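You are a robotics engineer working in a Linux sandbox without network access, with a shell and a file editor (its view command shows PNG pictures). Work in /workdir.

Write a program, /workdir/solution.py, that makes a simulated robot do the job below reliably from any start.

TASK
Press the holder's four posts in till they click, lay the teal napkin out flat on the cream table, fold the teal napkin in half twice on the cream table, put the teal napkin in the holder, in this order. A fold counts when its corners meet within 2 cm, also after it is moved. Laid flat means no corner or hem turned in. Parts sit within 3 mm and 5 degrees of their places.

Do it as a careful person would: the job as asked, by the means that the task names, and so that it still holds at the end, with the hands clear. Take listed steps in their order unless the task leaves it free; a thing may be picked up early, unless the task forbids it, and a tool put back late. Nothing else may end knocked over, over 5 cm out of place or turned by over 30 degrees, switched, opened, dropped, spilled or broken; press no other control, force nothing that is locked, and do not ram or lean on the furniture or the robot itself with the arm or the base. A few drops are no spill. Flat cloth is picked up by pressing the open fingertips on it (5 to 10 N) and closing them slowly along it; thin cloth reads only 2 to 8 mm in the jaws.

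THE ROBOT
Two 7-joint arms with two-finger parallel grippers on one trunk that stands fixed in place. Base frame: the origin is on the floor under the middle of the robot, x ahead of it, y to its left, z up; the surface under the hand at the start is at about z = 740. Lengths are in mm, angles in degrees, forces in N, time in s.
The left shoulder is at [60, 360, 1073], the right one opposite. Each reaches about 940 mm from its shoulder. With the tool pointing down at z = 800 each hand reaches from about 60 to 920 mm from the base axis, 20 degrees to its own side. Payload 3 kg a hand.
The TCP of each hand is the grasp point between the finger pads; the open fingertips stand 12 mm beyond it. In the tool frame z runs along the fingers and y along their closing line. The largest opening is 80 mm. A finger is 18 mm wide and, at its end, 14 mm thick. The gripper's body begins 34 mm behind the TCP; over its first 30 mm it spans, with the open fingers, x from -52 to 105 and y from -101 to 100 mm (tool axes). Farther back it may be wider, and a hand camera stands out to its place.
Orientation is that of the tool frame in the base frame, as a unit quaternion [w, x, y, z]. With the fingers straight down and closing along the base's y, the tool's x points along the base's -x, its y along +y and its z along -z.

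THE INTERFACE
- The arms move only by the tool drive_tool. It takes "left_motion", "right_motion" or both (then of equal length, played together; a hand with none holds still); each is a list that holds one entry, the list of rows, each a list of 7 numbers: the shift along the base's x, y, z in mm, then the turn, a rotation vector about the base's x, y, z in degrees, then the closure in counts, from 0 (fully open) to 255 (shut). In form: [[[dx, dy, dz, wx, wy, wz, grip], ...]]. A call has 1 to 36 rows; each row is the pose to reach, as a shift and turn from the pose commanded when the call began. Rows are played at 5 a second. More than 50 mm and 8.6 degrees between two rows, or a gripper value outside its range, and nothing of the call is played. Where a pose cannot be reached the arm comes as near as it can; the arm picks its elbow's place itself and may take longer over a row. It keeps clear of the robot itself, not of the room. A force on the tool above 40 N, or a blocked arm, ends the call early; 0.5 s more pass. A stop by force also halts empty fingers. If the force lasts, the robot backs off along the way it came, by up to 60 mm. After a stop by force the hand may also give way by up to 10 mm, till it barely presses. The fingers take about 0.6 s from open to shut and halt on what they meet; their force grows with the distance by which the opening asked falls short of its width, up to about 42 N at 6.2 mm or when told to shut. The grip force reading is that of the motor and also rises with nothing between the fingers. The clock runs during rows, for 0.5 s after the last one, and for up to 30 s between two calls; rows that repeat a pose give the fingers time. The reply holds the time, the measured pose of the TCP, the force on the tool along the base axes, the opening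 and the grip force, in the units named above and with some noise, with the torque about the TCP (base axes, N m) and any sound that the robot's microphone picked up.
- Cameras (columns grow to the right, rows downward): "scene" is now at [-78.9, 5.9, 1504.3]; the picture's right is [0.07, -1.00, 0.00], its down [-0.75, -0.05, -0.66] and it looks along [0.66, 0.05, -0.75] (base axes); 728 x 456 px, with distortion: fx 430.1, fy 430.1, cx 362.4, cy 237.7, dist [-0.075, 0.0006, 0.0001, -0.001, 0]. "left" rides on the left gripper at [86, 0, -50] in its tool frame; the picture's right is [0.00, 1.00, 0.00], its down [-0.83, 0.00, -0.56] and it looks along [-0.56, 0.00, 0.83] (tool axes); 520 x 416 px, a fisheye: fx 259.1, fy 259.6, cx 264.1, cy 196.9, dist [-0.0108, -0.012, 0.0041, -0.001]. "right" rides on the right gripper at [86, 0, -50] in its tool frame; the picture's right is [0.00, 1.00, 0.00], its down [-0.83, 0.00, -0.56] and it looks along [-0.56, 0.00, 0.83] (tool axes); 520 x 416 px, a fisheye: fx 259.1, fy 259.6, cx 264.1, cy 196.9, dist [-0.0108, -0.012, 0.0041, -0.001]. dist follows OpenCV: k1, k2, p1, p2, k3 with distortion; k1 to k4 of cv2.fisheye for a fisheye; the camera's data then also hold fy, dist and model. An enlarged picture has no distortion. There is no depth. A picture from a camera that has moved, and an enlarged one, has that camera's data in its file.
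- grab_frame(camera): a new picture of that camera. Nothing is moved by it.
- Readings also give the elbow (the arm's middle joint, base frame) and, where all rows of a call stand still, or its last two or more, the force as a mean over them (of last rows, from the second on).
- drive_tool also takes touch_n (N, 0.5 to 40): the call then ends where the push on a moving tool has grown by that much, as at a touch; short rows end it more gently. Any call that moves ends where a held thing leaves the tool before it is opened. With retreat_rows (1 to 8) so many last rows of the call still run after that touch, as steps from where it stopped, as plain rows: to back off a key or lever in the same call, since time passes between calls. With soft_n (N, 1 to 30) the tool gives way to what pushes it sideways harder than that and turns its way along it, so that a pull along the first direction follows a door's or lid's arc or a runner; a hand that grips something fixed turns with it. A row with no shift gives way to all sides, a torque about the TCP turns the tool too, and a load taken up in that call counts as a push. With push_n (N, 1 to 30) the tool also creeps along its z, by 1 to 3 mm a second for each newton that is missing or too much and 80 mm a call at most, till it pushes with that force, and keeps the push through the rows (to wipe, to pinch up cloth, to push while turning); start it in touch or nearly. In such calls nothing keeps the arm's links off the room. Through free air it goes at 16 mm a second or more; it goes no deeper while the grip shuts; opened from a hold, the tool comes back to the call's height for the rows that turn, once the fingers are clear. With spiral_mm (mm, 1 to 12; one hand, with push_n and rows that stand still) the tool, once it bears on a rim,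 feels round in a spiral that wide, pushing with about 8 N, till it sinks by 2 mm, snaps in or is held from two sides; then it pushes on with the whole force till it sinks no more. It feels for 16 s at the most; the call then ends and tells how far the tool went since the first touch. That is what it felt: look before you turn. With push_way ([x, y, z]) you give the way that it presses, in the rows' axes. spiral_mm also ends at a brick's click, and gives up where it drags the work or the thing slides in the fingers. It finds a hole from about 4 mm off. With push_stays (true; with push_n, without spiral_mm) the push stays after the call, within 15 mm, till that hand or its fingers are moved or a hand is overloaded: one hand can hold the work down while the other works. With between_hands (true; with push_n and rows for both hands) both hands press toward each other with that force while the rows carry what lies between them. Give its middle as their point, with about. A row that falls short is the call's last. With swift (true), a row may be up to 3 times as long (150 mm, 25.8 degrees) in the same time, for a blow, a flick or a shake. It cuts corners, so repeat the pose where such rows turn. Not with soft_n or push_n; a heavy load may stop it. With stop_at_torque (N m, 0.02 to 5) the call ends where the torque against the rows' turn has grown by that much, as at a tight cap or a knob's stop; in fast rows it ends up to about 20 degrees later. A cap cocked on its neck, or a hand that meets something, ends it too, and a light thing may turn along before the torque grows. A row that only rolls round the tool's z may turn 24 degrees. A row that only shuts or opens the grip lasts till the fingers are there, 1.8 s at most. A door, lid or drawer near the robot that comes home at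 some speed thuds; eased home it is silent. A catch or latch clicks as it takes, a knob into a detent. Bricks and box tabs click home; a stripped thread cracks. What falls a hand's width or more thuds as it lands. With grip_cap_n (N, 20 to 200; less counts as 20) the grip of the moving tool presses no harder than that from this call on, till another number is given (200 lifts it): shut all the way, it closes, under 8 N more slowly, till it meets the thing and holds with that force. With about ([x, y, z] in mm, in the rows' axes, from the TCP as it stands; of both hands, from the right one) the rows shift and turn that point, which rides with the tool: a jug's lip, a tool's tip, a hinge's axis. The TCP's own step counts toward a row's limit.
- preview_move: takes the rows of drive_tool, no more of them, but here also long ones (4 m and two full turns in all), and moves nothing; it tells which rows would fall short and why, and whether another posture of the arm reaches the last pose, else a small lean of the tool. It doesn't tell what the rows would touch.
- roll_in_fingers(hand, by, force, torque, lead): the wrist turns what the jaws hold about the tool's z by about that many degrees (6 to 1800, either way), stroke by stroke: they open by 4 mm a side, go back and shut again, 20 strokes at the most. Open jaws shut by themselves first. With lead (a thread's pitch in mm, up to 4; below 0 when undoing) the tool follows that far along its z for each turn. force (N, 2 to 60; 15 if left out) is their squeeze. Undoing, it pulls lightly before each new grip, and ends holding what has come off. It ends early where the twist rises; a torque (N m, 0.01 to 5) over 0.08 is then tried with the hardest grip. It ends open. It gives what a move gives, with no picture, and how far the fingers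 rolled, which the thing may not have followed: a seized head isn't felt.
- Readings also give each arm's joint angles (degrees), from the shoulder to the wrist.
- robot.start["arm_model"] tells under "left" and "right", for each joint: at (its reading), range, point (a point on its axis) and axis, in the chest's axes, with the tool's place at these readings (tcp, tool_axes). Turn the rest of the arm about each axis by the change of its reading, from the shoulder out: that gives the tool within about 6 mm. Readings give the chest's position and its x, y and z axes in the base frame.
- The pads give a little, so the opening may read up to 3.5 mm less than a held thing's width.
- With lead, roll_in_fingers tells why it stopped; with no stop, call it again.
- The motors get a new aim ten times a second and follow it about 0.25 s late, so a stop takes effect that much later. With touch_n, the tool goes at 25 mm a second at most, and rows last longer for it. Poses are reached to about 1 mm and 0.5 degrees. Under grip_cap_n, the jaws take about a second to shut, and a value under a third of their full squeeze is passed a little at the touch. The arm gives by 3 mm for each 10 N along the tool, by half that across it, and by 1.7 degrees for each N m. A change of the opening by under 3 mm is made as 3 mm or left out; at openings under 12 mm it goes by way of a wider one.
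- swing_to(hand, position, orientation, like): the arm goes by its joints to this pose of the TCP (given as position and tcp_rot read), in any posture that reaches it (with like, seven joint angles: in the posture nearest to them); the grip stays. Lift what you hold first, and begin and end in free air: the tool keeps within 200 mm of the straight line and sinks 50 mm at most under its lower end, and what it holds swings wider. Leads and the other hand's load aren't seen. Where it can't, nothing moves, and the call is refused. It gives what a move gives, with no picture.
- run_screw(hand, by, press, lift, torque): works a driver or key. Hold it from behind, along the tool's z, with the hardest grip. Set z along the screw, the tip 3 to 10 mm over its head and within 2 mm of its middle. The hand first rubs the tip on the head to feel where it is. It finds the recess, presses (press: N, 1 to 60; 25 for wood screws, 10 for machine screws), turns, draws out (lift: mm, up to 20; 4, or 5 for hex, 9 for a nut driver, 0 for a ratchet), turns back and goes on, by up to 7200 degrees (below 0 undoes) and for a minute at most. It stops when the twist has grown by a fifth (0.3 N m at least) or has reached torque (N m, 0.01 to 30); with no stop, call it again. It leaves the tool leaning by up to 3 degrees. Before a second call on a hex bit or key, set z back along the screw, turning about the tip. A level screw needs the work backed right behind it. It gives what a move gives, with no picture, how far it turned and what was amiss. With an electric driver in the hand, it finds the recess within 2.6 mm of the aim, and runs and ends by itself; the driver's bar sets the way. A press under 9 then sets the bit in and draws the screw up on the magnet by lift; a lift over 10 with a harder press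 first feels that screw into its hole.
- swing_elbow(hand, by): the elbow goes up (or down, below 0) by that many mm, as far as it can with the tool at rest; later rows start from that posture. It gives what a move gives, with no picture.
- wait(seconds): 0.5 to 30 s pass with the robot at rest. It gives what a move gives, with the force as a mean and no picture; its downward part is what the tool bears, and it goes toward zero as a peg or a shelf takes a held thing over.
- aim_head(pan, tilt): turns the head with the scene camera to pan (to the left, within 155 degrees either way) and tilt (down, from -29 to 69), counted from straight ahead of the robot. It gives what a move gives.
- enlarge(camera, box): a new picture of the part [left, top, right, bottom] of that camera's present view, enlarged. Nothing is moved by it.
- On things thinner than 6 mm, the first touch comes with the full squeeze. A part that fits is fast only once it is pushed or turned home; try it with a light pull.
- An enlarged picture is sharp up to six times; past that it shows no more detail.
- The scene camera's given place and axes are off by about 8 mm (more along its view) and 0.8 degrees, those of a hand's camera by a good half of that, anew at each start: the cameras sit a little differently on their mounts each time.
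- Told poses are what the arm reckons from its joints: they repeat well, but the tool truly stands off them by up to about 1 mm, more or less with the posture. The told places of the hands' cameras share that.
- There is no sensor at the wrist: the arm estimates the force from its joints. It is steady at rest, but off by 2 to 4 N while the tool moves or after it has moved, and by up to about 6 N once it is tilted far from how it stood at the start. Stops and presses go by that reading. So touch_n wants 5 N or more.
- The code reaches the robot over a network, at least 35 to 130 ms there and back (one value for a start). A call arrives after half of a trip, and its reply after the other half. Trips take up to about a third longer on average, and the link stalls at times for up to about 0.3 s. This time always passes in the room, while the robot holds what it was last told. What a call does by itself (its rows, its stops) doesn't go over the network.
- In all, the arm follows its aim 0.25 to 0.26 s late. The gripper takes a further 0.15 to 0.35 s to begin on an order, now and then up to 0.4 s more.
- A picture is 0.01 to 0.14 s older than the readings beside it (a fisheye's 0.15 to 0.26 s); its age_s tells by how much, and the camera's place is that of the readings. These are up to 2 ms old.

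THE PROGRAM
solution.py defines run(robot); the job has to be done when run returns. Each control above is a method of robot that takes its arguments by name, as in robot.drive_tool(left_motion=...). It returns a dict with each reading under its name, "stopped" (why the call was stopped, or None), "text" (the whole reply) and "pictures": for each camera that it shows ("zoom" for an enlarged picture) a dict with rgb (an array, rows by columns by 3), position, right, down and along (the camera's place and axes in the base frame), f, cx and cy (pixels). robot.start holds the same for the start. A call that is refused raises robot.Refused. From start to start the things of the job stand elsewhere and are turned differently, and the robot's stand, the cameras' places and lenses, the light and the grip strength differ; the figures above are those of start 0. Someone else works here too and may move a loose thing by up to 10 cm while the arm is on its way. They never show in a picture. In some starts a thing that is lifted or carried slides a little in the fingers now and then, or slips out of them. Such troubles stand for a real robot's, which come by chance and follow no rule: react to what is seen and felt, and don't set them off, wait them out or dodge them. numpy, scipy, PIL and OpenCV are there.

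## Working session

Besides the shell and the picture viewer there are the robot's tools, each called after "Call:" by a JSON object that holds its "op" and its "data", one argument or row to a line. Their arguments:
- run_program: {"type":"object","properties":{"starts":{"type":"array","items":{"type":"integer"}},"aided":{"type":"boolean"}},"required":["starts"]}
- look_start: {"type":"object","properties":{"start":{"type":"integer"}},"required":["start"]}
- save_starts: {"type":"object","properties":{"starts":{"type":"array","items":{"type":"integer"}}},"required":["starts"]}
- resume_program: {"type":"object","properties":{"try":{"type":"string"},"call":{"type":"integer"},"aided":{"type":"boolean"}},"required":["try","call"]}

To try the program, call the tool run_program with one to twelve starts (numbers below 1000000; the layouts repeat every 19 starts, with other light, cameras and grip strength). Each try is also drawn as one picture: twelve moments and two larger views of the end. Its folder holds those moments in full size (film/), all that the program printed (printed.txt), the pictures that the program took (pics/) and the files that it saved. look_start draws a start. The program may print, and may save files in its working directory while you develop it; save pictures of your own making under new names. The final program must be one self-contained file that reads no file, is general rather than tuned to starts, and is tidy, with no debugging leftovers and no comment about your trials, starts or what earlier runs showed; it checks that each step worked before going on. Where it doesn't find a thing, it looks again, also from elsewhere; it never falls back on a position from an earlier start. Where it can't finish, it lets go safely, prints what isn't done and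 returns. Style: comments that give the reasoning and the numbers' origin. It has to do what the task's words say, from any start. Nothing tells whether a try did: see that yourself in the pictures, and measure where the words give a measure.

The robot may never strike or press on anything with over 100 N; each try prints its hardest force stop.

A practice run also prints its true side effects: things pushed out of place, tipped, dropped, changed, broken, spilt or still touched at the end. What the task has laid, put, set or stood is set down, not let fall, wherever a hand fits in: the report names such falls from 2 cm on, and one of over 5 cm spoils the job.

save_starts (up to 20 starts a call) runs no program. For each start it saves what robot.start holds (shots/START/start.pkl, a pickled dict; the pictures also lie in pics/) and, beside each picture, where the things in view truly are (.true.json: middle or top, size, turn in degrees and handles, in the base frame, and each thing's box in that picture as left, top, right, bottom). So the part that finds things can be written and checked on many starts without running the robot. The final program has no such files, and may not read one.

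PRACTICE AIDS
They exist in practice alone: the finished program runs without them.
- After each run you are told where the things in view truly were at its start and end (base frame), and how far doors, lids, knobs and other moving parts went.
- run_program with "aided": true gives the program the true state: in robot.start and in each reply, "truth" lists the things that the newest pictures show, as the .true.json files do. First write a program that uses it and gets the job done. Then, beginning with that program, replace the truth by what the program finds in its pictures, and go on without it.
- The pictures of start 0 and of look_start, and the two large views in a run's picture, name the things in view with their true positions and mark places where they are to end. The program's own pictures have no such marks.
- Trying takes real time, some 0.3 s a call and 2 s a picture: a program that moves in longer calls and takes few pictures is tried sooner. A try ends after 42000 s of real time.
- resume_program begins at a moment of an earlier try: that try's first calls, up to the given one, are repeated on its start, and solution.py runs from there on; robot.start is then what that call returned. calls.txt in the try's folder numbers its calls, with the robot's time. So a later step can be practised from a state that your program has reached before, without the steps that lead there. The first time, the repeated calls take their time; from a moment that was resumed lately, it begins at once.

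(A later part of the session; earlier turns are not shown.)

```bash
cd /workdir && /tmp/mv.sh 043_start{1,2,3,4,5,6,7,10}; grep -n "force on the tool" runs/043_start2/log.txt | cut -c1-260 | head; echo; grep -n "force on the tool" runs/043_start3/log.txt | cut -c1-260 | head; nproc
```

```text
== 043_start1 posts done 417.0 lane 81 near 327 between -199 363 
0.19(0) t- F! 0.3(1) t+ 1 B! B! B! B! 
== 043_start2 posts done 248.9 lane 132 near 227 between -148 407 
0.19(0) t+ L! 0.34(1) t+ 1 0.35(0) t- L! F! 0.41(0) t+ L! 0.5(1) t- F! 0.75(2) t+ F! 0.94(3) h- F! 0.93(2) t+ F! 0.93(2) h- F! 0.95(3) h- F! F! F! F! L! 0.28(0) t- F! 0.87(1) t+ F! 0.93(3) h- F! 
== 043_start3 posts done 263.3 lane 123 near 275 between -148 348 
0.18(0) t- F! 0.49(0) t+ F! 0.89(2) h- F! 0.95(2) t+ L! F! 0.9(2) h- F! 0.93(2) t+ F! 0.93(2) h- F! 0.95(2) t+ F! 0.89(3) h- F! 0.98(3) h- F! 0.97(3) h- F! F! F! F! F! F! F! 0.97(3) h- F! F! F! F! F! F! 0.97(3) h- F! F! F! F! F! 
== 043_start4 posts done 327.0 lane 86 near 323 between -194 323 
0.19(0) t+ F! 0.45(2) t- F! 0.92(2) h+ F! 0.96(4) h- F! 0.98(4) FLAT
== 043_start5 posts done 481.9 lane 74 near 275 between -196 299 
0.18(0) t- 0.4(1) t+ F! 0.76(2) h- F! 0.95(3) h+ F! 0.97(4) h- F! 0.98(3) h+ F! 0.98(4) h- F! 0.98(3) h+ F! 0.99(3) h- F! 0.99(3) h+ F! 0.99(3) h- F! 0.98(3) h+ F! 0.99(3) h- F! 
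== 043_start6 posts done 257.8 lane 134 near 327 between -146 416 
0.18(0) t- F! 0.45(1) t+ F! 0.65(3) t- F! 0.82(3) h+ F! 0.91(1) t- F! 0.95(3) h+ F! 0.95(2) h- F! 0.99(4) FLAT
== 043_start7 posts done 478.3 lane 186 near 227 between -94 463 
0.18(0) t- F! 0.45(1) t+ F! 0.92(1) t- F! 0.95(3) h+ F! 0.95(2) h- F! 0.97(3) h+ F! 0.97(3) h- F! 0.99(4) FLAT
== 043_start10 posts done 362.4 lane 84 near 331 between -196 314 
0.18(0) t- 0.48(1) t+ 0.47(1) t- F! 0.49(0) t+ 0.46(0) t- F! 0.92(4) h+ F! 0.95(2) h- F! 0.97(2) t+ F! 0.96(3) h- F! 0.97(4) FLAT
18:      stop: stopped in row 1 (left hand): the force on the tool changed by as much as was asked; the commanded pose now li {'left': <[ 568.2 -151.1  826.9] yaw -45 lean [ 0.1 -0.3]>}
27:      stop: stopped in row 1 (left hand): the force on the tool changed by as much as was asked; the commanded pose now li {'left': <[ 334.5 -221.9  810.5] yaw -65 lean [ 0.  -0.2]>}
36:      stop: stopped in row 1 (left hand): the force on the tool changed by as much as was asked; the commanded pose now li {'left': <[415.2 -70.8 826.9] yaw -50 lean [0.  0.1]>}
89:      stop: stopped in row 5 (right hand): the force on the tool changed by as much as was asked; the commanded pose now l {'left': <[ 839.4  250.6 1108. ] yaw 34 lean [48.1 -0.6]>, 'right': <[ 839.6   12.7 1107.7] yaw -24 lean [47.8  0.6]>}
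104:      stop: stopped in row 5 (right hand): the force on the tool changed by as much as was asked; the commanded pose now l {'left': <[ 875.3  284.  1108.4] yaw 18 lean [48.4 -0.2]>, 'right': <[ 874.3  -21.2 1107.3] yaw -5 lean [48.2  0.4]>}
112:      stop: stopped in row 4 (right hand): the force on the tool changed by as much as was asked; the commanded pose now l {'left': <[ 340.5  278.  1107.2] yaw -36 lean [-8.2 -0.2]>, 'right': <[ 339.9  -14.  1107.9] yaw 63 lean [-7.8  0.1]>}
120:      stop: stopped in row 9 (right hand): the force on the tool changed by as much as was asked; the commanded pose now l {'left': <[ 875.2  271.8 1106.5] yaw -0 lean [55.8 -0.1]>, 'right': <[ 874.5   -6.6 1105.9] yaw 0 lean [55.7  0.3]>}
129:      stop: stopped in row 4 (right hand): the force on the tool changed by as much as was asked; the commanded pose now l {'left': <[ 340.9  284.7 1107.2] yaw -39 lean [-7.7 -0.3]>, 'right': <[ 338.9  -20.5 1108.1] yaw 42 lean [-8.2  0.2]>}
137:      stop: stopped in row 8 (right hand): the force on the tool changed by as much as was asked; the commanded pose now l {'left': <[ 874.9  270.  1107.9] yaw -1 lean [55.9 -0.4]>, 'right': <[ 874.    -7.6 1106.4] yaw 0 lean [56.2  0.5]>}
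144:      stop: stopped in row 5 (left hand): the force on the tool passed its limit at 48 N (the readings are from after the  {'left': <[403.2 274.3 753.7] yaw -3 lean [-0.  -0.1]>, 'right': <[391.3 -11.2 753.5] yaw -3 lean [0.2 0.1]>}

26:      stop: stopped in row 1 (left hand): the force on the tool changed by as much as was asked; the commanded pose now li {'left': <[ 375.6 -187.7  826.8] yaw -60 lean [-0.1 -0.1]>}
36:      stop: stopped in row 1 (left hand): the force on the tool changed by as much as was asked; the commanded pose now li {'left': <[447.1 -32.6 827. ] yaw -45 lean [ 0.2 -0.1]>}
50:      stop: stopped in row 1 (right hand): the force on the tool changed by as much as was asked; the commanded pose now l {'right': <[ 529.9 -262.   826.9] yaw 11 lean [-0.3  0.2]>}
73:      stop: stopped in row 26 (right hand): the force on the tool changed by as much as was asked; the commanded pose now  {'left': <[ 839.1  267.8 1107.5] yaw -47 lean [48.1  0.3]>, 'right': <[ 839.3  -22.  1107.3] yaw 141 lean [48.  -0.1]>}
82:      stop: stopped in row 4 (right hand): the force on the tool changed by as much as was asked; the commanded pose now l {'left': <[ 338.4  269.8 1107.4] yaw -24 lean [-8.1 -0. ]>, 'right': <[ 339.7  -24.5 1108.2] yaw 41 lean [-7.8  0. ]>}
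90:      stop: stopped in row 8 (left hand): the force on the tool changed by as much as was asked; the commanded pose now li {'left': <[ 874.8  259.9 1107.5] yaw -1 lean [55.8 -0.3]>, 'right': <[ 874.   -14.  1107.9] yaw 0 lean [55.7  0.7]>}
100:      stop: stopped in row 4 (right hand): the force on the tool changed by as much as was asked; the commanded pose now l {'left': <[ 340.2  268.  1107. ] yaw -63 lean [-7.8 -0.2]>, 'right': <[ 339.3  -22.5 1107.9] yaw 50 lean [-7.7  0.1]>}
108:      stop: stopped in row 7 (right hand): the force on the tool changed by as much as was asked; the commanded pose now l {'left': <[ 875.3  262.4 1107.1] yaw -0 lean [55.9 -0.2]>, 'right': <[ 874.4  -17.5 1107.3] yaw -1 lean [56.1  0.1]>}
117:      stop: stopped in row 5 (right hand): the force on the tool changed by as much as was asked; the commanded pose now l {'left': <[ 339.8  276.1 1107.2] yaw -36 lean [-7.9 -0.3]>, 'right': <[ 339.9  -29.6 1107.1] yaw 48 lean [-8.   0.1]>}
125:      stop: stopped in row 7 (right hand): the force on the tool changed by as much as was asked; the commanded pose now l {'left': <[ 875.5  259.5 1106.8] yaw -0 lean [55.8 -0.3]>, 'right': <[ 874.2  -14.5 1107.7] yaw -1 lean [55.8 -0.3]>}
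2
```

```bash
cd /workdir && sed -n 134,156p runs/043_start2/log.txt | cut -c1-290; echo; grep -n "passed its limit" runs/043_start3/log.txt | cut -c1-260 | head -5; n=$(grep -n "passed its limit" runs/043_start3/log.txt | head -1 | cut -d: -f1); sed -n $((n-8)),$((n+8))p runs/043_start3/log.txt | cut -c1-280
```

```text
  shift left [0.  4.5] 0.97
  shift right [0.  1.5] 0.97
  pinch <[485.1 305.2 752. ] yaw -2 lean [ 0. -0.]> <[475.3   5.4 752. ] yaw -2 lean [ 0. -0.]> off [-0.   0.2  1.8] [0.2 0.7 1.2] F [5.3 8.3] w [2.0, 2.2] t 698.0
      stop: stopped in row 8 (right hand): the force on the tool changed by as much as was asked; the commanded pose now l {'left': <[ 874.9  270.  1107.9] yaw -1 lean [55.9 -0.4]>, 'right': <[ 874.    -7.6 1106.4] yaw 0 lean [56.2  0.5]>}
  taut 256 273 [-2.2  5. ] [1.2 2.6]
  hang 273 [2.0, 2.2] | open 0.09 top 1130 hems 350 270 299 285 diag 416 436 z [ 811  813 1081 1095]
SEE s0 [572. 122.  -1.] 366 363 fill 0.943 area 125 C 3 | open 0.95 top 753 hems 356 359 348 352 diag 503 498 z [741 741 741 746] t 721
 move hem -1 {'left': array([404, 271]), 'right': array([390, -12])}
  shift left [-1.5  3. ] 0.96
  shift right [0.  1.5] 0.98
      stop: stopped in row 5 (left hand): the force on the tool passed its limit at 48 N (the readings are from after the  {'left': <[403.2 274.3 753.7] yaw -3 lean [-0.  -0.1]>, 'right': <[391.3 -11.2 753.5] yaw -3 lean [0.2 0.1]>}
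      stop: stopped in row 5 (left hand): the force on the tool passed its limit at 49 N (the readings are from after the  {'left': <[403.4 274.5 753.7] yaw -3 lean [-0.1 -0.1]>, 'right': <[391.9 -10.5 753.6] yaw -3 lean [0.2 0.1]>}
      stop: stopped in row 5 (left hand): the force on the tool passed its limit at 49 N (the readings are from after the  {'left': <[403.5 274.7 753.9] yaw -3 lean [-0.1 -0.1]>, 'right': <[392.5  -9.7 753.8] yaw -3 lean [0.2 0.1]>}
      stop: stopped in row 4 (left hand): the force on the tool passed its limit at 45 N (the readings are from after the  {'left': <[403.4 274.8 753.8] yaw -3 lean [-0.  -0.1]>, 'right': <[392.8  -9.3 753.8] yaw -3 lean [0.2 0.1]>}
  pinch <[403.1 274.3 752. ] yaw -3 lean [ 0. -0.]> <[390.4 -11.3 752. ] yaw -3 lean [ 0. -0.]> off [0.3 0.5 1.8] [2.4 2.  1.8] F [ 0.9 -3.1] w [7.7, 2.2] t 741.1
      stop: stopped in row 6 (left hand): the held thing left the tool; the commanded pose is now the measured one {'left': <[ 839.8  266.4 1107. ] yaw -1 lean [40.2 -0. ]>, 'right': <[ 839.5   -2.6 1106.7] yaw -1 lean [39.6 -0.1]>}
  taut 240 261 [2.8 1. ] [ 1.2 -0.4]
  hang 261 [0.0, 2.2] | open 0.11 top 1121 hems 111 290 259 90 diag 347 98 z [ 741  793 1081  829]
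SEE s0 [580.  24.  -7.] 364 143 fill 0.662 area 34 C 0 | open 0.28 top 773 hems 88 343 257 43 diag 299 104 z [741 746 742 741] t 764
 move tips -1 {'left': array([418,  -8]), 'right': array([722, -38])}
  shift left [-1.5  3. ] 0.93
  shift right [-4.5  4.5] 0.75
  pinch <[417.2  -5.7 752. ] yaw 47 lean [0. 0.]> <[718.2 -34.2 752. ] yaw 50 lean [0. 0.]> off [ 0.8 -0.7  1.5] [1.6 0.3 3.6] F [6.5 7.7] w [3.3, 2.0] t 789.4

156:      stop: stopped in row 5 (left hand): the force on the tool passed its limit at 58 N (the readings are from after the  {'left': <[393.7 270.  753.8] yaw 1 lean [ 0.  -0.1]>, 'right': <[397.2 -17.8 756.3] yaw 0 lean [-0.2 -0.1]>}
157:      stop: stopped in row 4 (left hand): the force on the tool passed its limit at 48 N (the readings are from after the  {'left': <[394.1 270.1 753.7] yaw 1 lean [ 0.  -0.1]>, 'right': <[397.2 -17.6 753.9] yaw 0 lean [-0.2 -0. ]>}
158:      stop: stopped in row 5 (left hand): the force on the tool passed its limit at 69 N (the readings are from after the  {'left': <[394.6 269.7 754.6] yaw 1 lean [ 0.1 -0.1]>, 'right': <[397.4 -17.5 753.7] yaw 0 lean [-0.2 -0.1]>}
159:      stop: stopped in row 5 (left hand): the force on the tool passed its limit at 55 N (the readings are from after the  {'left': <[395.  269.4 754.5] yaw 1 lean [ 0.1 -0.1]>, 'right': <[398.1 -17.4 753.6] yaw 0 lean [-0.2 -0.1]>}
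160:      stop: stopped in row 5 (left hand): the force on the tool passed its limit at 48 N (the readings are from after the  {'left': <[394.6 269.5 753.6] yaw 1 lean [ 0.  -0.1]>, 'right': <[398.1 -17.1 753.8] yaw 0 lean [-0.2 -0.1]>}
  pinch <[421.7 -36.9 752. ] yaw -92 lean [-0. -0.]> <[728.1 -49.6 752. ] yaw 88 lean [0. 0.]> off [ 1.7 -0.3  1.5] [0.4 0.5 1.6] F [6.5 7. ] w [2.0, 2.2] t 737.9
      stop: stopped in row 9 (right hand): the force on the tool changed by as much as was asked; the commanded pose now l {'left': <[ 874.8  267.8 1107.9] yaw -180 lean [55.7 -0.6]>, 'right': <[ 874.2  -21.3 1106.7] yaw 1 lean [55.7 -0. ]>}
  taut 261 284 [-5.6  0.1] [-3.2 -3.5]
  hang 284 [2.0, 2.3] | open 0.11 top 1124 hems 286 276 354 274 diag 448 391 z [1080 1081  816  806]
SEE s0 [568. 130.   4.] 370 363 fill 0.945 area 127 C 3 | open 0.97 top 753 hems 333 357 343 342 diag 518 451 z [741 741 741 741] t 764
 move hem -1 {'left': array([395, 267]), 'right': array([398, -17])}
  shift left [-3.  3.] 0.96
  shift right [-1.5  0. ] 0.98
      stop: stopped in row 5 (left hand): the force on the tool passed its limit at 58 N (the readings are from after the  {'left': <[393.7 270.  753.8] yaw 1 lean [ 0.  -0.1]>, 'right': <[397.2 -17.8 756.3] yaw 0 lean [-0.2 -0.1]>}
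      stop: stopped in row 4 (left hand): the force on the tool passed its limit at 48 N (the readings are from after the  {'left': <[394.1 270.1 753.7] yaw 1 lean [ 0.  -0.1]>, 'right': <[397.2 -17.6 753.9] yaw 0 lean [-0.2 -0. ]>}
      stop: stopped in row 5 (left hand): the force on the tool passed its limit at 69 N (the readings are from after the  {'left': <[394.6 269.7 754.6] yaw 1 lean [ 0.1 -0.1]>, 'right': <[397.4 -17.5 753.7] yaw 0 lean [-0.2 -0.1]>}
      stop: stopped in row 5 (left hand): the force on the tool passed its limit at 55 N (the readings are from after the  {'left': <[395.  269.4 754.5] yaw 1 lean [ 0.1 -0.1]>, 'right': <[398.1 -17.4 753.6] yaw 0 lean [-0.2 -0.1]>}
      stop: stopped in row 5 (left hand): the force on the tool passed its limit at 48 N (the readings are from after the  {'left': <[394.6 269.5 753.6] yaw 1 lean [ 0.  -0.1]>, 'right': <[398.1 -17.1 753.8] yaw 0 lean [-0.2 -0.1]>}
      stop: stopped in row 8 (left hand): the force on the tool passed its limit at 60 N (the readings are from after the  {'left': <[395.7 253.3 754.1] yaw 1 lean [0.1 0. ]>, 'right': <[398.1  -0.4 754.1] yaw 0 lean [-0.2  0.1]>}
  pinch <[392.6 270.5 752. ] yaw 1 lean [0. 0.]> <[396.6 -17.9 752. ] yaw 1 lean [0. 0.]> off [ 2.  -1.   1.6] [1.5 0.8 1.8] F [3.7 0. ] w [2.0, 2.0] t 783.1
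      stop: stopped in row 11 (left hand): the force on the tool changed by as much as was asked; the commanded pose now l {'left': <[ 874.6  266.9 1107.4] yaw 0 lean [56.1 -0.4]>, 'right': <[ 874.3  -21.9 1107.5] yaw -0 lean [55.9  0.7]>}
  taut 254 284 [-6.1  0.8] [-3.5 -2.3]
```

```bash
cd /workdir && grep -h "^  pinch" runs/043_start*/log.txt runs/0[2-4]*_start9/log.txt | python3 -c "
import sys,re,math
out=[]
for l in sys.stdin:
    m=re.match(r'\s*pinch <\[\s*([-\d.]+)\s+([-\d.]+)\s+([-\d.]+)\s*\] yaw (-?\d+)',l)
    x,y,z,yaw=map(float,m.groups()); r=math.hypot(x-60,y-360)
    if r<400: out.append((round(r),x,y,yaw,l[l.index('off'):].strip()[:100]))
for o in sorted(out): print(o)
"; ls runs/043_start3; grep -n "" runs/043_start3/calls.txt | awk '$0 ~ /push_n/' | tail -12 | cut -c1-200
```

```text
calls.txt
film
film.png
log.txt
pics
printed.txt
seen.pkl
solution.py
state.pklTraceback (most recent call last):
  File "<string>", line 7, in <module>
    if r<400: out.append((round(r),x,y,yaw,l[l.index('off'):].strip()[:100]))
                                             ~~~~~~~^^^^^^^
ValueError: substring not found
```

```bash
cd /workdir && grep -h "^  pinch.*off" runs/043_start*/log.txt runs/0[2-4]*_start9/log.txt | python3 -c "
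import sys,re,math
out=[]
for l in sys.stdin:
    m=re.match(r'\s*pinch <\[\s*([-\d.]+)\s+([-\d.]+)\s+([-\d.]+)\s*\] yaw (-?\d+)',l)
    x,y,z,yaw=map(float,m.groups()); r=math.hypot(x-60,y-360)
    if r<420: out.append((round(r),x,y,yaw,l[l.index('off'):].strip()[:100]))
for o in sorted(out): print(o)
"; awk '{print}' runs/043_start3/calls.txt | sed -n '1,3p'; grep -n " 77[0-9]\.[0-9]\| 78[0-4]\.[0-9]" runs/043_start3/calls.txt | cut -c1-250 | head -20
```

```text
(344, 392.6, 270.5, 1.0, 'off [ 2.  -1.   1.6] [1.5 0.8 1.8] F [3.7 0. ] w [2.0, 2.0] t 783.1')
(346, 394.5, 270.4, 0.0, 'off [ 2.6 -1.5  1.6] [0.7 0.9 2. ] F [2.5 0.8] w [2.0, 2.0] t 824.4')
(350, 398.3, 272.0, -0.0, 'off [ 1.9 -0.9  1.4] [-1.5  0.4  2. ] F [1.3 1.9] w [2.0, 2.0] t 865.6')
(354, 403.1, 274.3, -3.0, 'off [0.3 0.5 1.8] [2.4 2.  1.8] F [ 0.9 -3.1] w [7.7, 2.2] t 741.1')
(375, 412.8, 233.4, 17.0, 'off [ 0.2 -0.3  2.1] [0.8 0.4 1.1] F [5.9 7.2] w [2.6, 2.2] t 461.1')
(380, 439.3, 387.6, 42.0, 'off [ 0.4 -0.4  2.3] [1.5 1.2 4.3] F [13.3  8. ] w [1.6, 2.5] t 528.7')
(382, 442.2, 354.9, -2.0, 'off [0.1 0.6 1.7] [0.5 0.7 1.7] F [16.5  6.6] w [2.3, 2.0] t 781.5')
(388, 447.5, 349.1, 0.0, 'off [-0.6  0.2  1.5] [1.2 0.6 1.6] F [14.3  6.3] w [2.0, 2.2] t 710.8')
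(391, 430.1, 235.1, 1.0, 'off [ 0.3 -0.2  1.8] [ 0.1 -0.   1.6] F [7.9 7.1] w [2.1, 2.0] t 1398.2')
(392, 428.6, 226.0, -0.0, 'off [-0.3  0.7  1.3] [0.8 0.1 2. ] F [10.2  6.7] w [2.2, 1.8] t 756.7')
(392, 432.2, 236.5, 0.0, 'off [ 0.3 -0.1  1.4] [0.7 0.7 1.4] F [ 4.2 11.4] w [1.9, 1.9] t 525.3')
(396, 431.8, 222.3, 0.0, 'off [ 0.2 -0.5  1.3] [0.5 0.7 2.1] F [13.5  6.5] w [2.2, 2.2] t 684.1')
(396, 431.9, 224.9, -1.0, 'off [ 0.5 -0.7  1.4] [1.4 0.5 1.8] F [ 6.8 13.1] w [2.2, 1.8] t 895.8')
(396, 432.8, 225.1, -0.0, 'off [ 0.3 -0.5  1.2] [0.  0.7 1.7] F [12.1  5.5] w [1.8, 1.8] t 968.2')
(396, 433.6, 227.5, -1.0, 'off [ 0.5 -0.8  1.5] [-0.   0.3  2. ] F [12.4  6.3] w [1.8, 1.8] t 828.1')
(396, 435.8, 233.8, -0.0, 'off [ 0.4 -0.8  1.8] [1.4 0.  1.8] F [ 8.2 10.6] w [10.2, 2.0] t 1544.2')
(398, 437.2, 231.6, 1.0, 'off [ 0.5 -0.4  2.2] [0.3 0.4 1.4] F [2.7 6.9] w [2.0, 2.0] t 707.7')
(398, 454.2, 302.8, -4.0, 'off [ 0.4 -0.8  1.3] [0.8 0.  1.4] F [16.6  6.5] w [2.1, 2.1] t 585.1')
(401, 437.9, 226.3, 0.0, 'off [ 0.6 -0.1  1.7] [ 0.5 -0.   1.8] F [13.9  5.9] w [2.5, 2.0] t 1470.5')
(402, 437.0, 219.5, -90.0, 'off [ 0.4 -0.7  7.4] [-0.2  0.2  7. ] F [ 1.6 -0.2] w [0.0, 0.0] t 797.9')
(404, 439.0, 221.0, -90.0, 'off [-0.3 -0.3  2.4] [0.4 0.8 0.9] F [5.8 7.2] w [0.0, 0.0] t 814.1')
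(406, 459.0, 285.9, -1.0, 'off [ 1.  -0.6  1.6] [0.3 0.2 1.6] F [7.9 7. ] w [1.9, 0.0] t 378.9')
(412, 471.2, 339.5, -59.0, 'off [ 0.4 -0.8  2.3] [0.4 0.4 3.3] F [7.3 7. ] w [10.8, 2.6] t 320.7')
(413, 458.4, 251.2, -1.0, 'off [ 0.8 -0.2  2. ] [-0.1 -0.2  1.5] F [20.8  8. ] w [2.0, 2.0] t 783.6')
(413, 473.4, 354.3, -16.0, 'off [-0.4 -0.2  2.6] [-0.  -0.   2.7] F [5.8 6.7] w [1.5, 1.5] t 1796.3')
(418, 462.0, 246.4, 9.0, 'off [ 1.1 -0.3  1.4] [0.2 0.5 1.6] F [7.8 6.6] w [1.9, 2.0] t 519.6')
(418, 476.0, 315.9, -2.0, 'off [ 0.1 -0.5  1.4] [0.9 1.  1.5] F [15.6  8.6] w [2.2, 2.4] t 886.3')
(420, 467.3, 258.4, 2.0, 'off [ 0.1 -0.4  1.7] [1.  0.6 1.3] F [8.3 6.8] w [2.0, 2.0] t 600.3')
1 1.8 s swing_to
2 4.8 s swing_to
3 6.0 s aim_head
452:452 770.2 s drive_tool
453:453 771.6 s drive_tool
454:454 773.9 s drive_tool
455:455 775.2 s drive_tool
456:456 776.7 s drive_tool
457:457 778.4 s drive_tool
458:458 780.0 s drive_tool
459:459 782.1 s drive_tool
460:460 783.1 s drive_tool
```

```bash
cd /workdir && for f in runs/0{0,1}*/log.txt runs/043*/log.txt; do awk -v f=${f#runs/} '/^posts done/{exit} /  grip /{g=$0; sub(/yaw.*/,"",g); t=$NF} /left the tool/{s=$0; sub(/.*measured one/,"",s); sub(/yaw.*/,"",s); r=$0; sub(/.*in row /,"",r); sub(/ .*/,"",r); print f, g, "row",r, s; getline; if ($0~/heard/) print "     ",$0, t}' $f; done | sed 's/  */ /g; s/\/log.txt//' | cut -c1-150; ls -d runs/0{0,1}*/ runs/043*/ | wc -l
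```

```text
011_start32 grip left <[749.8 348.9 785. ] row 13 {'left': <[596.2 -68.2 890.5] 
013_start15 grip left <[402. 29.2 782. ] row 7 {'left': <[494.8 -5. 890.2] 
015_start13 grip left <[645.6 349.6 785. ] row 12 {'left': <[518.6 -25.4 890. ] 
015_start13 grip right <[502. -76.8 782. ] row 10 {'right': <[ 657.7 -290.1 838.4] 
015_start5 grip right <[584. -63.5 782. ] row 13 {'right': <[ 621.5 -312.1 890. ] 
017_start0 grip right <[541.2 140.5 782. ] row 15 {'right': <[ 581.6 -136.4 889.6] 
017_start0 grip right <[541.2 140.5 782. ] row 5 {'right': <[ 591.5 -202. 874.5] 
017_start0 grip right <[ 602.4 -187.7 800. ] row 2 {'right': <[ 591.5 -206. 825.5] 
017_start7 grip left <[469.2 521.4 785. ] row 17 {'left': <[369.5 -6.4 847.2] 
 heard thud, thud 193.1 185.3
043_start0 grip right <[542.8 140. 782. ] row 4 {'right': <[542. 139.9 889.9] 
043_start0 grip right <[542.8 140. 782. ] row 3 {'right': <[ 593.1 -204.8 802. ] 
043_start11 grip left <[706.2 352.3 785. ] row 15 {'left': <[ 564.2 -147.8 889.9] 
043_start5 grip left <[580.2 -61.5 782. ] row 18 {'left': <[ 588.7 -157.6 843.9] 
043_start7 grip left <[615.6 486.8 785. ] row 16 {'left': <[610.5 -19.6 851.6] 
043_start7 grip left <[518.7 509.3 785. ] row 5 {'left': <[512.7 409.2 889.7] 
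75
```

```bash
cd /workdir && for s in 4 6 7 10; do echo == $s; sed -n '/^SEE s1/,$p' runs/043_start$s/log.txt | grep "ELBOW\|SEE\|blocked\|pinch\|short" | sed 's/np.float64//g; s/array//g; s/  */ /g; s/the commanded.*{/{/' | cut -c1-170 | awk 'NR<=26'; done
```

```text
== 4
SEE s1 [584. 68. 39.] 370 198 fill 0.886 area 65 C 3 | open 0.49 top 767 hems 23 373 7 374 diag 381 367 z [741 741 748 747] t 607
 pinch <[759.1 108.8 752. ] yaw 39 lean [0. 0.]> <[509.9 -95.7 752. ] yaw 39 lean [0. 0.]> off [ 0.1 -0.1 7. ] [0.1 0.2 7.4] F [ 1.5 -0.5] w [2.6, 1.9] t 624.0
SEE s1b [580. 69. 39.] 371 201 fill 0.914 area 68 C 1 | open 0.51 top 768 hems 33 373 15 376 diag 382 368 z [742 741 748 744] t 644
 pinch <[523.4 126.2 752. ] yaw -51 lean [ 0. -0.]> <[617.9 4.7 752. ] yaw 129 lean [-0. 0.]> off [0.6 0.1 1.7] [0.4 0.1 1.6] F [8.7 9. ] w [2.6, 2.6] t 659.8
SEE s2 [593. 156. 3.] 200 190 fill 0.927 area 35 C 2 | open 0.27 top 768 hems 19 5 21 9 diag 15 26 z [745 742 741 740] t 681
 pinch <[655.3 237.1 752. ] yaw -87 lean [ 0. -0.]> <[667.5 92.2 753.6] yaw 93 lean [-0.7 12. ]> off [ 0.1 -0.3 6.6] [ 0.3 -0.5 6.3] F [2. 0.] w [0.0, 1.8] t 693.8
 pinch <[658.3 237.2 752. ] yaw -87 lean [ 0. -0.]> <[664. 90.8 753.6] yaw 93 lean [-0.7 12. ]> off [-0.1 -0.3 2.5] [0.6 0. 2.4] F [6.8 7.3] w [2.2, 2.1] t 711.0
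 ELBOW [325.9, 428.1, 1249.9] <[636.1 233. 768.2] yaw -87 lean [0.1 0.7]> [-24.5, 44.8, 36.1, 113.7, -45.5, 36.5, -44.7]
 stop: stopped in row 1 (left hand): the arm was blocked (forearm on something outside); {'left': <[636.1 233. 768.2] yaw -87 lean [0.1 0.7]>, 'right': <[641.4 90.6 766.7
 short {'left': <[636.1 233. 768.2] yaw -87 lean [0.1 0.7]>, 'right': <[641.4 90.6 766.7] yaw 93 lean [-0.4 12.3]>} []
 ELBOW [325.9, 428.1, 1249.9] <[636.1 233. 768.2] yaw -87 lean [0.1 0.7]> [-24.5, 44.8, 36.1, 113.7, -45.5, 36.5, -44.7]
 ELBOW [325.9, 428.1, 1249.9] <[636.1 233. 768.2] yaw -87 lean [0.1 0.7]> [-24.5, 44.8, 36.1, 113.7, -45.5, 36.5, -44.7]
 ELBOW [131.0, 426.9, 1385.0] <[417.6 235.5 890.6] yaw -89 lean [-5.5 0.7]> [-95.4, 16.1, 110.1, 155.4, -23.3, 38.3, -53.1]
 stop: stopped in row 14 (left hand): the arm was blocked (forearm on something outside); {'left': <[417.6 235.5 890.6] yaw -89 lean [-5.5 0.7]>, 'right': <[420.6 92.7 89
 short {'left': <[417.6 235.5 890.6] yaw -89 lean [-5.5 0.7]>, 'right': <[420.6 92.7 891.2] yaw 92 lean [-5.9 3. ]>} []
 ELBOW [253.0, 411.2, 1330.8] <[417.7 234.6 765.6] yaw -89 lean [-5.6 0.7]> [-29.5, 25.2, 38.0, 150.7, -46.9, 21.1, -36.5]
 ELBOW [260.1, 415.0, 1325.0] <[439.3 235.6 765.9] yaw -89 lean [-5.6 0.7]> [-29.7, 27.0, 38.1, 147.3, -45.5, 23.2, -38.6]
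SEE s2h [429. 151. 89.] 198 147 fill 0.803 area 23 C 0 | open 0.18 top 779 hems 13 25 40 47 diag 37 46 z [742 741 741 741] t 732
 pinch <[481.7 220.8 752. ] yaw -91 lean [-0. -0.]> <[471.4 84.4 752. ] yaw 89 lean [0. 0.]> off [-0.4 0.1 3.1] [0.2 1.2 3.8] F [4.4 5.7] w [2.2, 2.9] t 746.6
 ELBOW [-18.0, 433.1, 1382.0] <[348.1 233.6 961. ] yaw -86 lean [-0.2 0.1]> [33.9, -33.2, -12.0, 167.9, -9.3, 45.3, -56.0]
 stop: stopped in row 1 (left hand): the arm was blocked (forearm on something outside); {'left': <[348.1 233.6 961. ] yaw -86 lean [-0.2 0.1]>, 'right': <[349.7 96.9 962
 short {'left': <[348.1 233.6 961. ] yaw -86 lean [-0.2 0.1]>, 'right': <[349.7 96.9 962.9] yaw 93 lean [ 0. -0.]>} []
 ELBOW [16.0, 427.1, 1390.1] <[367.7 233.7 946.3] yaw -86 lean [-0.2 0.1]> [38.2, -27.4, -18.3, 165.8, -12.7, 41.4, -55.0]
SEE s2r [385. 150. -90.] 171 124 fill 0.762 area 16 C 0 | open 0.18 top 778 hems 11 128 60 94 diag 120 97 z [742 741 743 758] t 765
SEE fetched [386. 150. -90.] 171 125 fill 0.763 area 16 C 0 | open 0.18 top 778 hems 11 128 60 94 diag 120 97 z [742 741 743 758] t 786
 pinch <[437. 219.5 752. ] yaw -90 lean [ 0. -0.]> <[439. 83. 752.] yaw 90 lean [0. 0.]> off [ 0.4 -0.7 7.4] [-0.2 0.2 7. ] F [ 1.6 -0.2] w [0.0, 0.0] t 797.9
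== 6
SEE s1 [567. 118. 40.] 371 188 fill 0.922 area 64 C 4 | open 0.5 top 765 hems 19 373 10 373 diag 383 363 z [749 743 741 741] t 676
 pinch <[743.4 157.9 752. ] yaw 40 lean [0. 0.]> <[494.5 -45.5 752. ] yaw 40 lean [0. 0.]> off [-0.2 -0.1 6.2] [0.6 0.1 7.6] F [0.9 0.9] w [2.1, 2.1] t 687.6
SEE s1b [577. 113. 39.] 368 187 fill 0.927 area 64 C 4 | open 0.5 top 762 hems 9 371 6 375 diag 378 368 z [745 744 745 741] t 709
 pinch <[612.1 64.5 752. ] yaw 129 lean [-0. 0.]> off [1. 0.2 1.7] F [8.9] w [2.4] t 723.8
 pinch <[524.7 173.9 752. ] yaw -51 lean [ 0. -0.]> off [ 0.2 -0.2 1.9] F [9.1] w [3.3] t 739.0
 ELBOW [123.1, 494.2, 1364.1] <[430.3 204.9 953.7] yaw -70 lean [0.3 0.8]> [-95.1, 30.2, 115.5, 151.6, -38.0, 49.3, -19.5]
 stop: stopped in row 16 (left hand): the arm was blocked (forearm on something outside); {'left': <[430.3 204.9 953.7] yaw -70 lean [0.3 0.8]>, 'right': <[478.4 76.9 954
 short {'left': <[430.3 204.9 953.7] yaw -70 lean [0.3 0.8]>, 'right': <[478.4 76.9 954.7] yaw 111 lean [0.3 0.1]>} []
 ELBOW [123.1, 494.2, 1364.1] <[430.3 204.9 953.7] yaw -70 lean [0.3 0.8]> [-95.1, 30.2, 115.5, 151.6, -38.0, 49.3, -19.5]
 ELBOW [123.1, 494.2, 1364.1] <[430.3 204.9 953.7] yaw -70 lean [0.3 0.8]> [-95.1, 30.2, 115.5, 151.6, -38.0, 49.3, -19.5]
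 ELBOW [123.1, 495.0, 1364.0] <[426.8 205. 952.1] yaw -71 lean [-0.1 1.2]> [-95.1, 30.4, 115.6, 151.9, -38.1, 49.9, -20.3]
 stop: stopped in row 2 (left hand): the arm was blocked (forearm on something outside); {'left': <[426.8 205. 952.1] yaw -71 lean [-0.1 1.2]>, 'right': <[472.6 76.6 952.
 short {'left': <[426.8 205. 952.1] yaw -71 lean [-0.1 1.2]>, 'right': <[472.6 76.6 952. ] yaw 110 lean [-0.1 0.1]>} []
 ELBOW [264.1, 413.2, 1322.0] <[428.4 207.5 767. ] yaw -71 lean [-0.2 1. ]> [-29.3, 28.0, 40.1, 147.9, -62.2, 21.1, -3.2]
 ELBOW [275.9, 419.2, 1311.0] <[463.5 206.9 765.7] yaw -71 lean [-0.1 1.1]> [-29.1, 31.2, 40.0, 142.6, -59.4, 24.0, -7.2]
 ELBOW [242.0, 416.9, 1337.9] <[463. 207.9 805.4] yaw -71 lean [-0.1 1.1]> [-36.4, 24.5, 49.2, 145.9, -49.1, 26.0, -14.8]
 ELBOW [138.1, 454.2, 1376.1] <[463.2 207.6 945.2] yaw -71 lean [-0.2 0.9]> [-90.1, 22.2, 109.3, 147.1, -31.1, 45.6, -27.4]
SEE s2 [457. 134. -75.] 180 154 fill 0.89 area 25 C 2 | open 0.18 top 779 hems 23 59 37 15 diag 41 38 z [741 741 741 740] t 759
 pinch <[471.2 211. 752. ] yaw -75 lean [ 0. -0.]> <[509. 84.6 752. ] yaw 105 lean [-0. 0.]> off [0.5 0.4 7.8] [-0.3 0. 6.8] F [2.1 2. ] w [1.8, 3.9] t 772.8
 ELBOW [168.0, 482.2, 1356.0] <[465.2 204.9 919.8] yaw -76 lean [0.4 0.3]> [-78.7, 28.2, 96.4, 146.9, -42.5, 44.7, -24.1]
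 stop: stopped in row 8 (left hand): the arm was blocked; {'left': <[465.2 204.9 919.8] yaw -76 lean [0.4 0.3]>, 'right': <[502.3 84.6 913.9] yaw 104 lean [0.2 0. ]>}
 short {'left': <[465.2 204.9 919.8] yaw -76 lean [0.4 0.3]>, 'right': <[502.3 84.6 913.9] yaw 104 lean [0.2 0. ]>} []
 ELBOW [168.0, 482.2, 1356.0] <[465.2 204.9 919.8] yaw -76 lean [0.4 0.3]> [-78.7, 28.2, 96.4, 146.9, -42.5, 44.7, -24.1]
 ELBOW [168.0, 482.2, 1356.0] <[465.2 204.9 919.8] yaw -76 lean [0.4 0.3]> [-78.7, 28.2, 96.4, 146.9, -42.5, 44.7, -24.1]
 ELBOW [160.0, 493.1, 1353.9] <[451.4 207. 921.5] yaw -77 lean [-0.2 0.3]> [-82.1, 29.9, 99.7, 148.8, -43.3, 46.1, -24.8]
 stop: stopped in row 3 (left hand): the arm was blocked (forearm on something outside); {'left': <[451.4 207. 921.5] yaw -77 lean [-0.2 0.3]>, 'right': <[483.6 86.2 916.
== 7
SEE s1 [579. 163. 42.] 377 187 fill 0.934 area 66 C 4 | open 0.52 top 757 hems 40 355 17 374 diag 363 367 z [741 742 748 742] t 869
 pinch <[751.4 212.2 752. ] yaw 42 lean [0. 0.]> <[510.3 0.1 753.9] yaw 42 lean [-11.2 -10. ]> off [-0.4 0.9 7.2] [ 0.4 -0.5 6.5] F [1.6 0.6] w [2.0, 1.8] t 885.5
SEE s1b [578. 167. 40.] 369 196 fill 0.958 area 69 C 2 | open 0.54 top 754 hems 47 353 28 371 diag 368 359 z [741 742 746 745] t 908
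 pinch <[623.4 105. 752. ] yaw 130 lean [-0. 0.]> off [0.9 0.6 1.7] F [9.7] w [7.4] t 921.7
 pinch <[521.3 223. 752. ] yaw -50 lean [ 0. -0.]> off [ 0.2 -0.3 1.9] F [9.1] w [2.5] t 937.4
SEE s2 [593. 166. -1.] 214 202 fill 0.887 area 38 C 2 | open 0.29 top 760 hems 48 14 33 39 diag 43 46 z [741 744 741 742] t 960
 pinch <[671.3 239.9 752. ] yaw -91 lean [-0. -0.]> <[667. 94.4 753.6] yaw 89 lean [ 0.1 12. ]> off [0.1 0.1 6.6] [-0.1 -0.2 7.4] F [ 1.8 -0.3] w [0.0, 2.7] t 977.0
 pinch <[682.3 234. 752. ] yaw -91 lean [-0. -0.]> <[676.5 86.9 753.6] yaw 89 lean [ 0.1 12. ]> off [-0.2 -0.6 2.8] [0.6 0.7 2.3] F [6.8 7.2] w [2.0, 9.4] t 994.4
 ELBOW [139.1, 545.8, 1328.9] <[456.1 236.4 958.8] yaw -90 lean [0.1 0.2]> [-90.0, 40.2, 106.5, 147.6, -47.9, 57.0, -37.1]
 stop: stopped in row 19 (left hand): the arm was blocked (forearm on something outside); {'left': <[456.1 236.4 958.8] yaw -90 lean [0.1 0.2]>, 'right': <[451. 90.8 959.
 short {'left': <[456.1 236.4 958.8] yaw -90 lean [0.1 0.2]>, 'right': <[451. 90.8 959.3] yaw 90 lean [ 0.1 -0.1]>} []
 ELBOW [139.1, 545.8, 1328.9] <[456.1 236.4 958.8] yaw -90 lean [0.1 0.2]> [-90.0, 40.2, 106.5, 147.6, -47.9, 57.0, -37.1]
 ELBOW [139.1, 545.8, 1328.9] <[456.1 236.4 958.8] yaw -90 lean [0.1 0.2]> [-90.0, 40.2, 106.5, 147.6, -47.9, 57.0, -37.1]
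 ELBOW [131.0, 535.8, 1339.0] <[453. 237.5 958.2] yaw -90 lean [0.6 0.7]> [-92.4, 37.9, 108.6, 148.8, -46.4, 55.1, -38.8]
 stop: stopped in row 4 (left hand): the arm was blocked (forearm on something outside); {'left': <[453. 237.5 958.2] yaw -90 lean [0.6 0.7]>, 'right': <[452.5 84.7 958.7
 ELBOW [131.9, 535.9, 1338.8] <[453.3 236.3 958.3] yaw -90 lean [0.6 0.7]> [-92.1, 37.8, 108.5, 148.8, -46.4, 55.1, -38.7]
 ELBOW [131.9, 535.9, 1338.8] <[453.3 236.3 958.3] yaw -90 lean [0.6 0.7]> [-92.1, 37.8, 108.5, 148.8, -46.4, 55.1, -38.7]
 ELBOW [121.0, 545.9, 1334.0] <[427.2 235.5 952.3] yaw -90 lean [-0.8 0.7]> [-94.9, 40.0, 111.0, 152.4, -46.6, 56.1, -37.4]
 stop: stopped in row 4 (left hand): the arm was blocked (forearm on something outside); {'left': <[427.2 235.5 952.3] yaw -90 lean [-0.8 0.7]>, 'right': <[426.9 87.9 952
 short {'left': <[427.2 235.5 952.3] yaw -90 lean [-0.8 0.7]>, 'right': <[426.9 87.9 952.4] yaw 90 lean [-2. 0.2]>} []
 ELBOW [259.1, 487.0, 1297.9] <[427.7 236.2 765.8] yaw -90 lean [-0.9 0.4]> [-48.8, 36.3, 53.0, 148.0, -73.8, 29.9, -20.4]
 ELBOW [266.0, 489.8, 1291.0] <[449.5 236.6 766. ] yaw -90 lean [-0.9 0.4]> [-47.9, 38.0, 52.8, 144.7, -71.5, 31.6, -23.3]
 ELBOW [234.1, 484.0, 1320.0] <[449.8 236.6 806.1] yaw -90 lean [-0.9 0.4]> [-55.5, 32.2, 62.4, 147.9, -61.8, 32.8, -29.7]
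 ELBOW [135.0, 524.1, 1345.2] <[449.4 236.7 945. ] yaw -90 lean [-0.9 0.6]> [-91.5, 35.2, 106.7, 149.4, -44.2, 52.7, -40.6]
SEE s2h [467. 154. -63.] 223 162 fill 0.676 area 24 C 0 | open 0.19 top 784 hems 83 55 41 31 diag 64 53 z [741 754 741 741] t 1019
 pinch <[480.4 241.5 752. ] yaw -63 lean [ 0. -0.]> <[554.2 128.2 752. ] yaw 117 lean [-0. 0.]> off [0.5 0.5 4.3] [0.1 0.1 0.4] F [4.9 4.8] w [0.2, 0.0] t 1033.9
== 10
SEE s1 [578. 65. 40.] 372 189 fill 0.9 area 63 C 3 | open 0.5 top 755 hems 32 375 29 358 diag 386 347 z [747 741 741 745] t 869
 pinch <[755.5 102.2 752. ] yaw 40 lean [0. 0.]> <[ 512.3 -108.5 752. ] yaw 40 lean [0. 0.]> off [-0.2 0.6 6.8] [-0.8 0.3 7.5] F [-0.2 1.8] w [0.0, 0.0] t 881.5
 pinch <[756.5 101. 752. ] yaw 40 lean [0. 0.]> <[ 513.6 -110.1 752. ] yaw 40 lean [0. 0.]> off [1.5 0.1 2.8] [ 0.6 -0.2 1.5] F [7.8 8.2] w [2.0, 1.2] t 898.4
SEE s1b [579. 66. 37.] 382 188 fill 0.904 area 65 C 4 | open 0.51 top 757 hems 37 374 41 358 diag 398 333 z [748 741 741 746] t 920
 pinch <[614.7 5.6 752. ] yaw 127 lean [-0. 0.]> off [0.1 0.2 1.8] F [8.5] w [2.8] t 938.9
 pinch <[533.6 133. 752. ] yaw -53 lean [ 0. -0.]> off [0.6 0.2 2.8] F [10.5] w [3.0] t 950.4
SEE s2 [598. 157. -3.] 210 198 fill 0.853 area 36 C 3 | open 0.28 top 760 hems 47 15 29 73 diag 60 40 z [747 741 741 741] t 972
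 pinch <[675.3 231.4 752. ] yaw -93 lean [-0. -0.]> <[668.2 81.6 752. ] yaw 87 lean [0. 0.]> off [-0.3 0.8 6.8] [-0. -0.4 7. ] F [-1.5 1.5] w [3.0, 2.5] t 985.6
SEE s2h [588. 160. 89.] 212 202 fill 0.829 area 36 C 3 | open 0.28 top 759 hems 48 18 29 63 diag 61 19 z [746 742 741 741] t 1008
 pinch <[669.6 237.2 752. ] yaw -91 lean [-0. -0.]> <[656.7 87.3 752. ] yaw 89 lean [0. 0.]> off [0.8 0.3 3.4] [-0.1 0.6 2.4] F [5.4 4.7] w [3.2, 3.0] t 1024.7
SEE s2r [596. 157. -88.] 218 203 fill 0.844 area 37 C 2 | open 0.28 top 766 hems 43 31 35 69 diag 65 26 z [746 744 742 742] t 1047
SEE fetched [595. 157. -88.] 219 203 fill 0.843 area 37 C 1 | open 0.28 top 766 hems 43 31 35 69 diag 65 26 z [746 744 742 742] t 1088
 pinch <[662.8 232.3 752. ] yaw -88 lean [ 0. -0.]> <[657.6 89.4 753.6] yaw 92 lean [-0.4 12. ]> off [-0.4 -0.2 7.5] [-0.4 -0.1 7.6] F [-0.4 1.5] w [2.5, 2.2] t 1106.2
SEE s3 [ 606. -145. 87.] 234 207 fill 0.797 area 39 C 1 | open 0.29 top 783 hems 39 57 33 84 diag 87 47 z [769 761 759 759] t 1131
```

```bash
cd /workdir && for s in 4 6 7 10; do echo == $s; sed -n '/^FLAT/,/^SEE s2 /p' runs/043_start$s/log.txt | grep "SEE\|hang\|centring\|stretched\|taut" | sed 's/np.float64//g; s/array//g; s/  */ /g; s/fill.*C/C/; s/open [0-9.]* //' | cut -c1-150;  grep "^SEE s0" runs/043_start$s/log.txt | tail -1 | sed 's/  */ /g'; done
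```

```text
== 4
 stretched [([ 1.2, -2.5, 4.9]), ([-3.8, 3. , 5.5])] | top 753 hems 372 372 370 373 diag 504 546 z [741 753 741 746]
SEE stretched [581. 80. 1.] 368 366 C 4 | top 751 hems 370 368 359 362 diag 499 532 z [741 742 741 742] t 569
 centring ([(-1.7), (-0.5)], 'border ok') (('left', 'right'),)
 hang [2.2, 1.9] | top 959 hems 34 371 7 371 diag 378 364 z [789 756 794 793]
SEE s1 [584. 68. 39.] 370 198 C 3 | top 767 hems 23 373 7 374 diag 381 367 z [741 741 748 747] t 607
 hang [2.4, 1.9] | top 966 hems 36 370 25 369 diag 378 362 z [790 755 783 805]
SEE s1b [580. 69. 39.] 371 201 C 1 | top 768 hems 33 373 15 376 diag 382 368 z [742 741 748 744] t 644
 centring ([(-6.1), (-7.9)], 'border ok') (('left', 'right'),)
 hang [2.6, 2.6] | top 974 hems 21 12 20 12 diag 26 22 z [789 773 775 788]
SEE s2 [593. 156. 3.] 200 190 C 2 | top 768 hems 19 5 21 9 diag 15 26 z [745 742 741 740] t 681
SEE s0 [576. 88. -0.] 369 361 fill 0.961 area 128 C 4 | open 0.98 top 751 hems 368 371 361 367 diag 519 518 z [741 743 741 741] t 548
== 6
SEE waited [574. 133. 0.] 369 360 C 4 | top 751 hems 369 360 365 369 diag 518 517 z [741 741 741 747] t 639
 centring ([(0.5), (1.0)], 'border ok') (('left', 'right'),)
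 hang [2.1, 2.1] | top 960 hems 14 361 5 364 diag 369 356 z [787 776 777 779]
SEE s1 [567. 118. 40.] 371 188 C 4 | top 765 hems 19 373 10 373 diag 383 363 z [749 743 741 741] t 676
 hang [2.1, 2.1] | top 964 hems 4 364 4 362 diag 362 364 z [779 782 777 776]
SEE s1b [577. 113. 39.] 368 187 C 4 | top 762 hems 9 371 6 375 diag 378 368 z [745 744 745 741] t 709
 centring ([(2.1), (0.5)], 'border ok') (('right',), ('left',))
 hang [3.0, 2.4] | top 971 hems 17 25 7 16 diag 19 26 z [787 803 788 783]
SEE s2 [457. 134. -75.] 180 154 C 2 | top 779 hems 23 59 37 15 diag 41 38 z [741 741 741 740] t 759
SEE s0 [574. 133. 0.] 369 360 fill 0.966 area 128 C 4 | open 0.99 top 751 hems 369 360 365 369 diag 518 517 z [741 741 741 747] t 608
== 7
 stretched [([-2.4, -1.9, 6.8]), ([1.4, 2.1, 4.4])] | top 748 hems 355 353 371 370 diag 506 519 z [743 741 741 748]
SEE stretched [581. 188. 87.] 376 360 C 4 | top 751 hems 347 343 365 369 diag 501 506 z [743 741 741 743] t 825
 centring ([(-2.5), (-17.0)], 'BORDER WRONG') (('left', 'right'),)
 hang [11.2, 2.2] | top 963 hems 42 348 15 366 diag 356 359 z [771 807 787 776]
 hang 359 | top 964 hems 42 346 18 367 diag 355 360 z [771 808 787 775]
SEE s1 [579. 163. 42.] 377 187 C 4 | top 757 hems 40 355 17 374 diag 363 367 z [741 742 748 742] t 869
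 hang [2.0, 1.8] | top 961 hems 56 322 27 348 diag 345 328 z [760 803 789 762]
 hang 335 | top 962 hems 53 323 27 352 diag 350 329 z [761 804 789 762]
SEE s1b [578. 167. 40.] 369 196 C 2 | top 754 hems 47 353 28 371 diag 368 359 z [741 742 746 745] t 908
 centring ([(-6.0), (-3.5)], 'border ok') (('right',), ('left',))
 hang [2.5, 3.1] | top 981 hems 47 29 23 48 diag 41 52 z [806 821 795 775]
 hang 170 | top 980 hems 46 23 30 42 diag 41 52 z [805 821 799 775]
SEE s2 [593. 166. -1.] 214 202 C 2 | top 760 hems 48 14 33 39 diag 43 46 z [741 744 741 742] t 960
SEE s0 [576. 179. 0.] 366 363 fill 0.965 area 128 C 4 | open 0.99 top 752 hems 356 340 366 373 diag 523 491 z [743 741 741 742] t 803
== 10
 stretched [([-2.2, -2.6, 4.5]), ([1.5, 0.4, 4.3])] | top 750 hems 372 373 350 353 diag 507 516 z [741 747 741 741]
SEE stretched [577. 87. -3.] 371 360 C 4 | top 749 hems 362 362 349 351 diag 503 504 z [741 741 741 741] t 829
 centring ([(11.4), (1.8)], 'border ok') (('left', 'right'),)
 hang [2.0, 2.0] | top 960 hems 24 372 28 355 diag 381 345 z [795 773 791 788]
SEE s1 [578. 65. 40.] 372 189 C 3 | top 755 hems 32 375 29 358 diag 386 347 z [747 741 741 745] t 869
 hang [2.0, 1.2] | top 964 hems 42 370 36 360 diag 395 335 z [793 761 798 802]
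SEE s1b [579. 66. 37.] 382 188 C 4 | top 757 hems 37 374 41 358 diag 398 333 z [748 741 741 746] t 920
 centring ([(15.4), (4.6)], 'border ok') (('right',), ('left',))
 hang [3.0, 2.5] | top 975 hems 49 13 29 70 diag 51 36 z [773 806 806 832]
SEE s2 [598. 157. -3.] 210 198 C 3 | top 760 hems 47 15 29 73 diag 60 40 z [747 741 741 741] t 972
SEE s0 [572. 79. -3.] 364 363 fill 0.959 area 127 C 4 | open 0.97 top 753 hems 361 362 350 355 diag 521 488 z [741 741 741 741] t 806
```

```bash
cd /workdir && python - <<'E'
import pickle
for s in (4,6,7,10):
    D=[d for d in pickle.load(open(f'runs/043_start{s}/seen.pkl','rb')) if d['camera']=='scene']
    print(s,[(i,d['tag']) for i,d in enumerate(D)][3:])
E
python /tmp/top.py 4 380 043_start4:4,6,7,8 043_start6:7,9,10,11 043_start7:7,9,10,11 043_start10:9,10,11,12
```

```text
4 [(3, 's0'), (4, 's0'), (5, 'stretched'), (6, 's1'), (7, 's1b'), (8, 's2'), (9, 's2h'), (10, 's2r'), (11, 'fetched'), (12, 's3')]
6 [(3, 's0'), (4, 's0'), (5, 's0'), (6, 's0'), (7, 's0'), (8, 'waited'), (9, 's1'), (10, 's1b'), (11, 's2'), (12, 's2h'), (13, 's2r'), (14, 'fetched'), (15, 's3')]
7 [(3, 's0'), (4, 's0'), (5, 's0'), (6, 's0'), (7, 's0'), (8, 'stretched'), (9, 's1'), (10, 's1b'), (11, 's2'), (12, 's2h'), (13, 's2r'), (14, 'fetched'), (15, 's3')]
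10 [(3, 's0'), (4, 's0'), (5, 's0'), (6, 's0'), (7, 's0'), (8, 's0'), (9, 's0'), (10, 'stretched'), (11, 's1'), (12, 's1b'), (13, 's2'), (14, 's2h'), (15, 's2r'), (16, 'fetched'), (17, 's3')]
```

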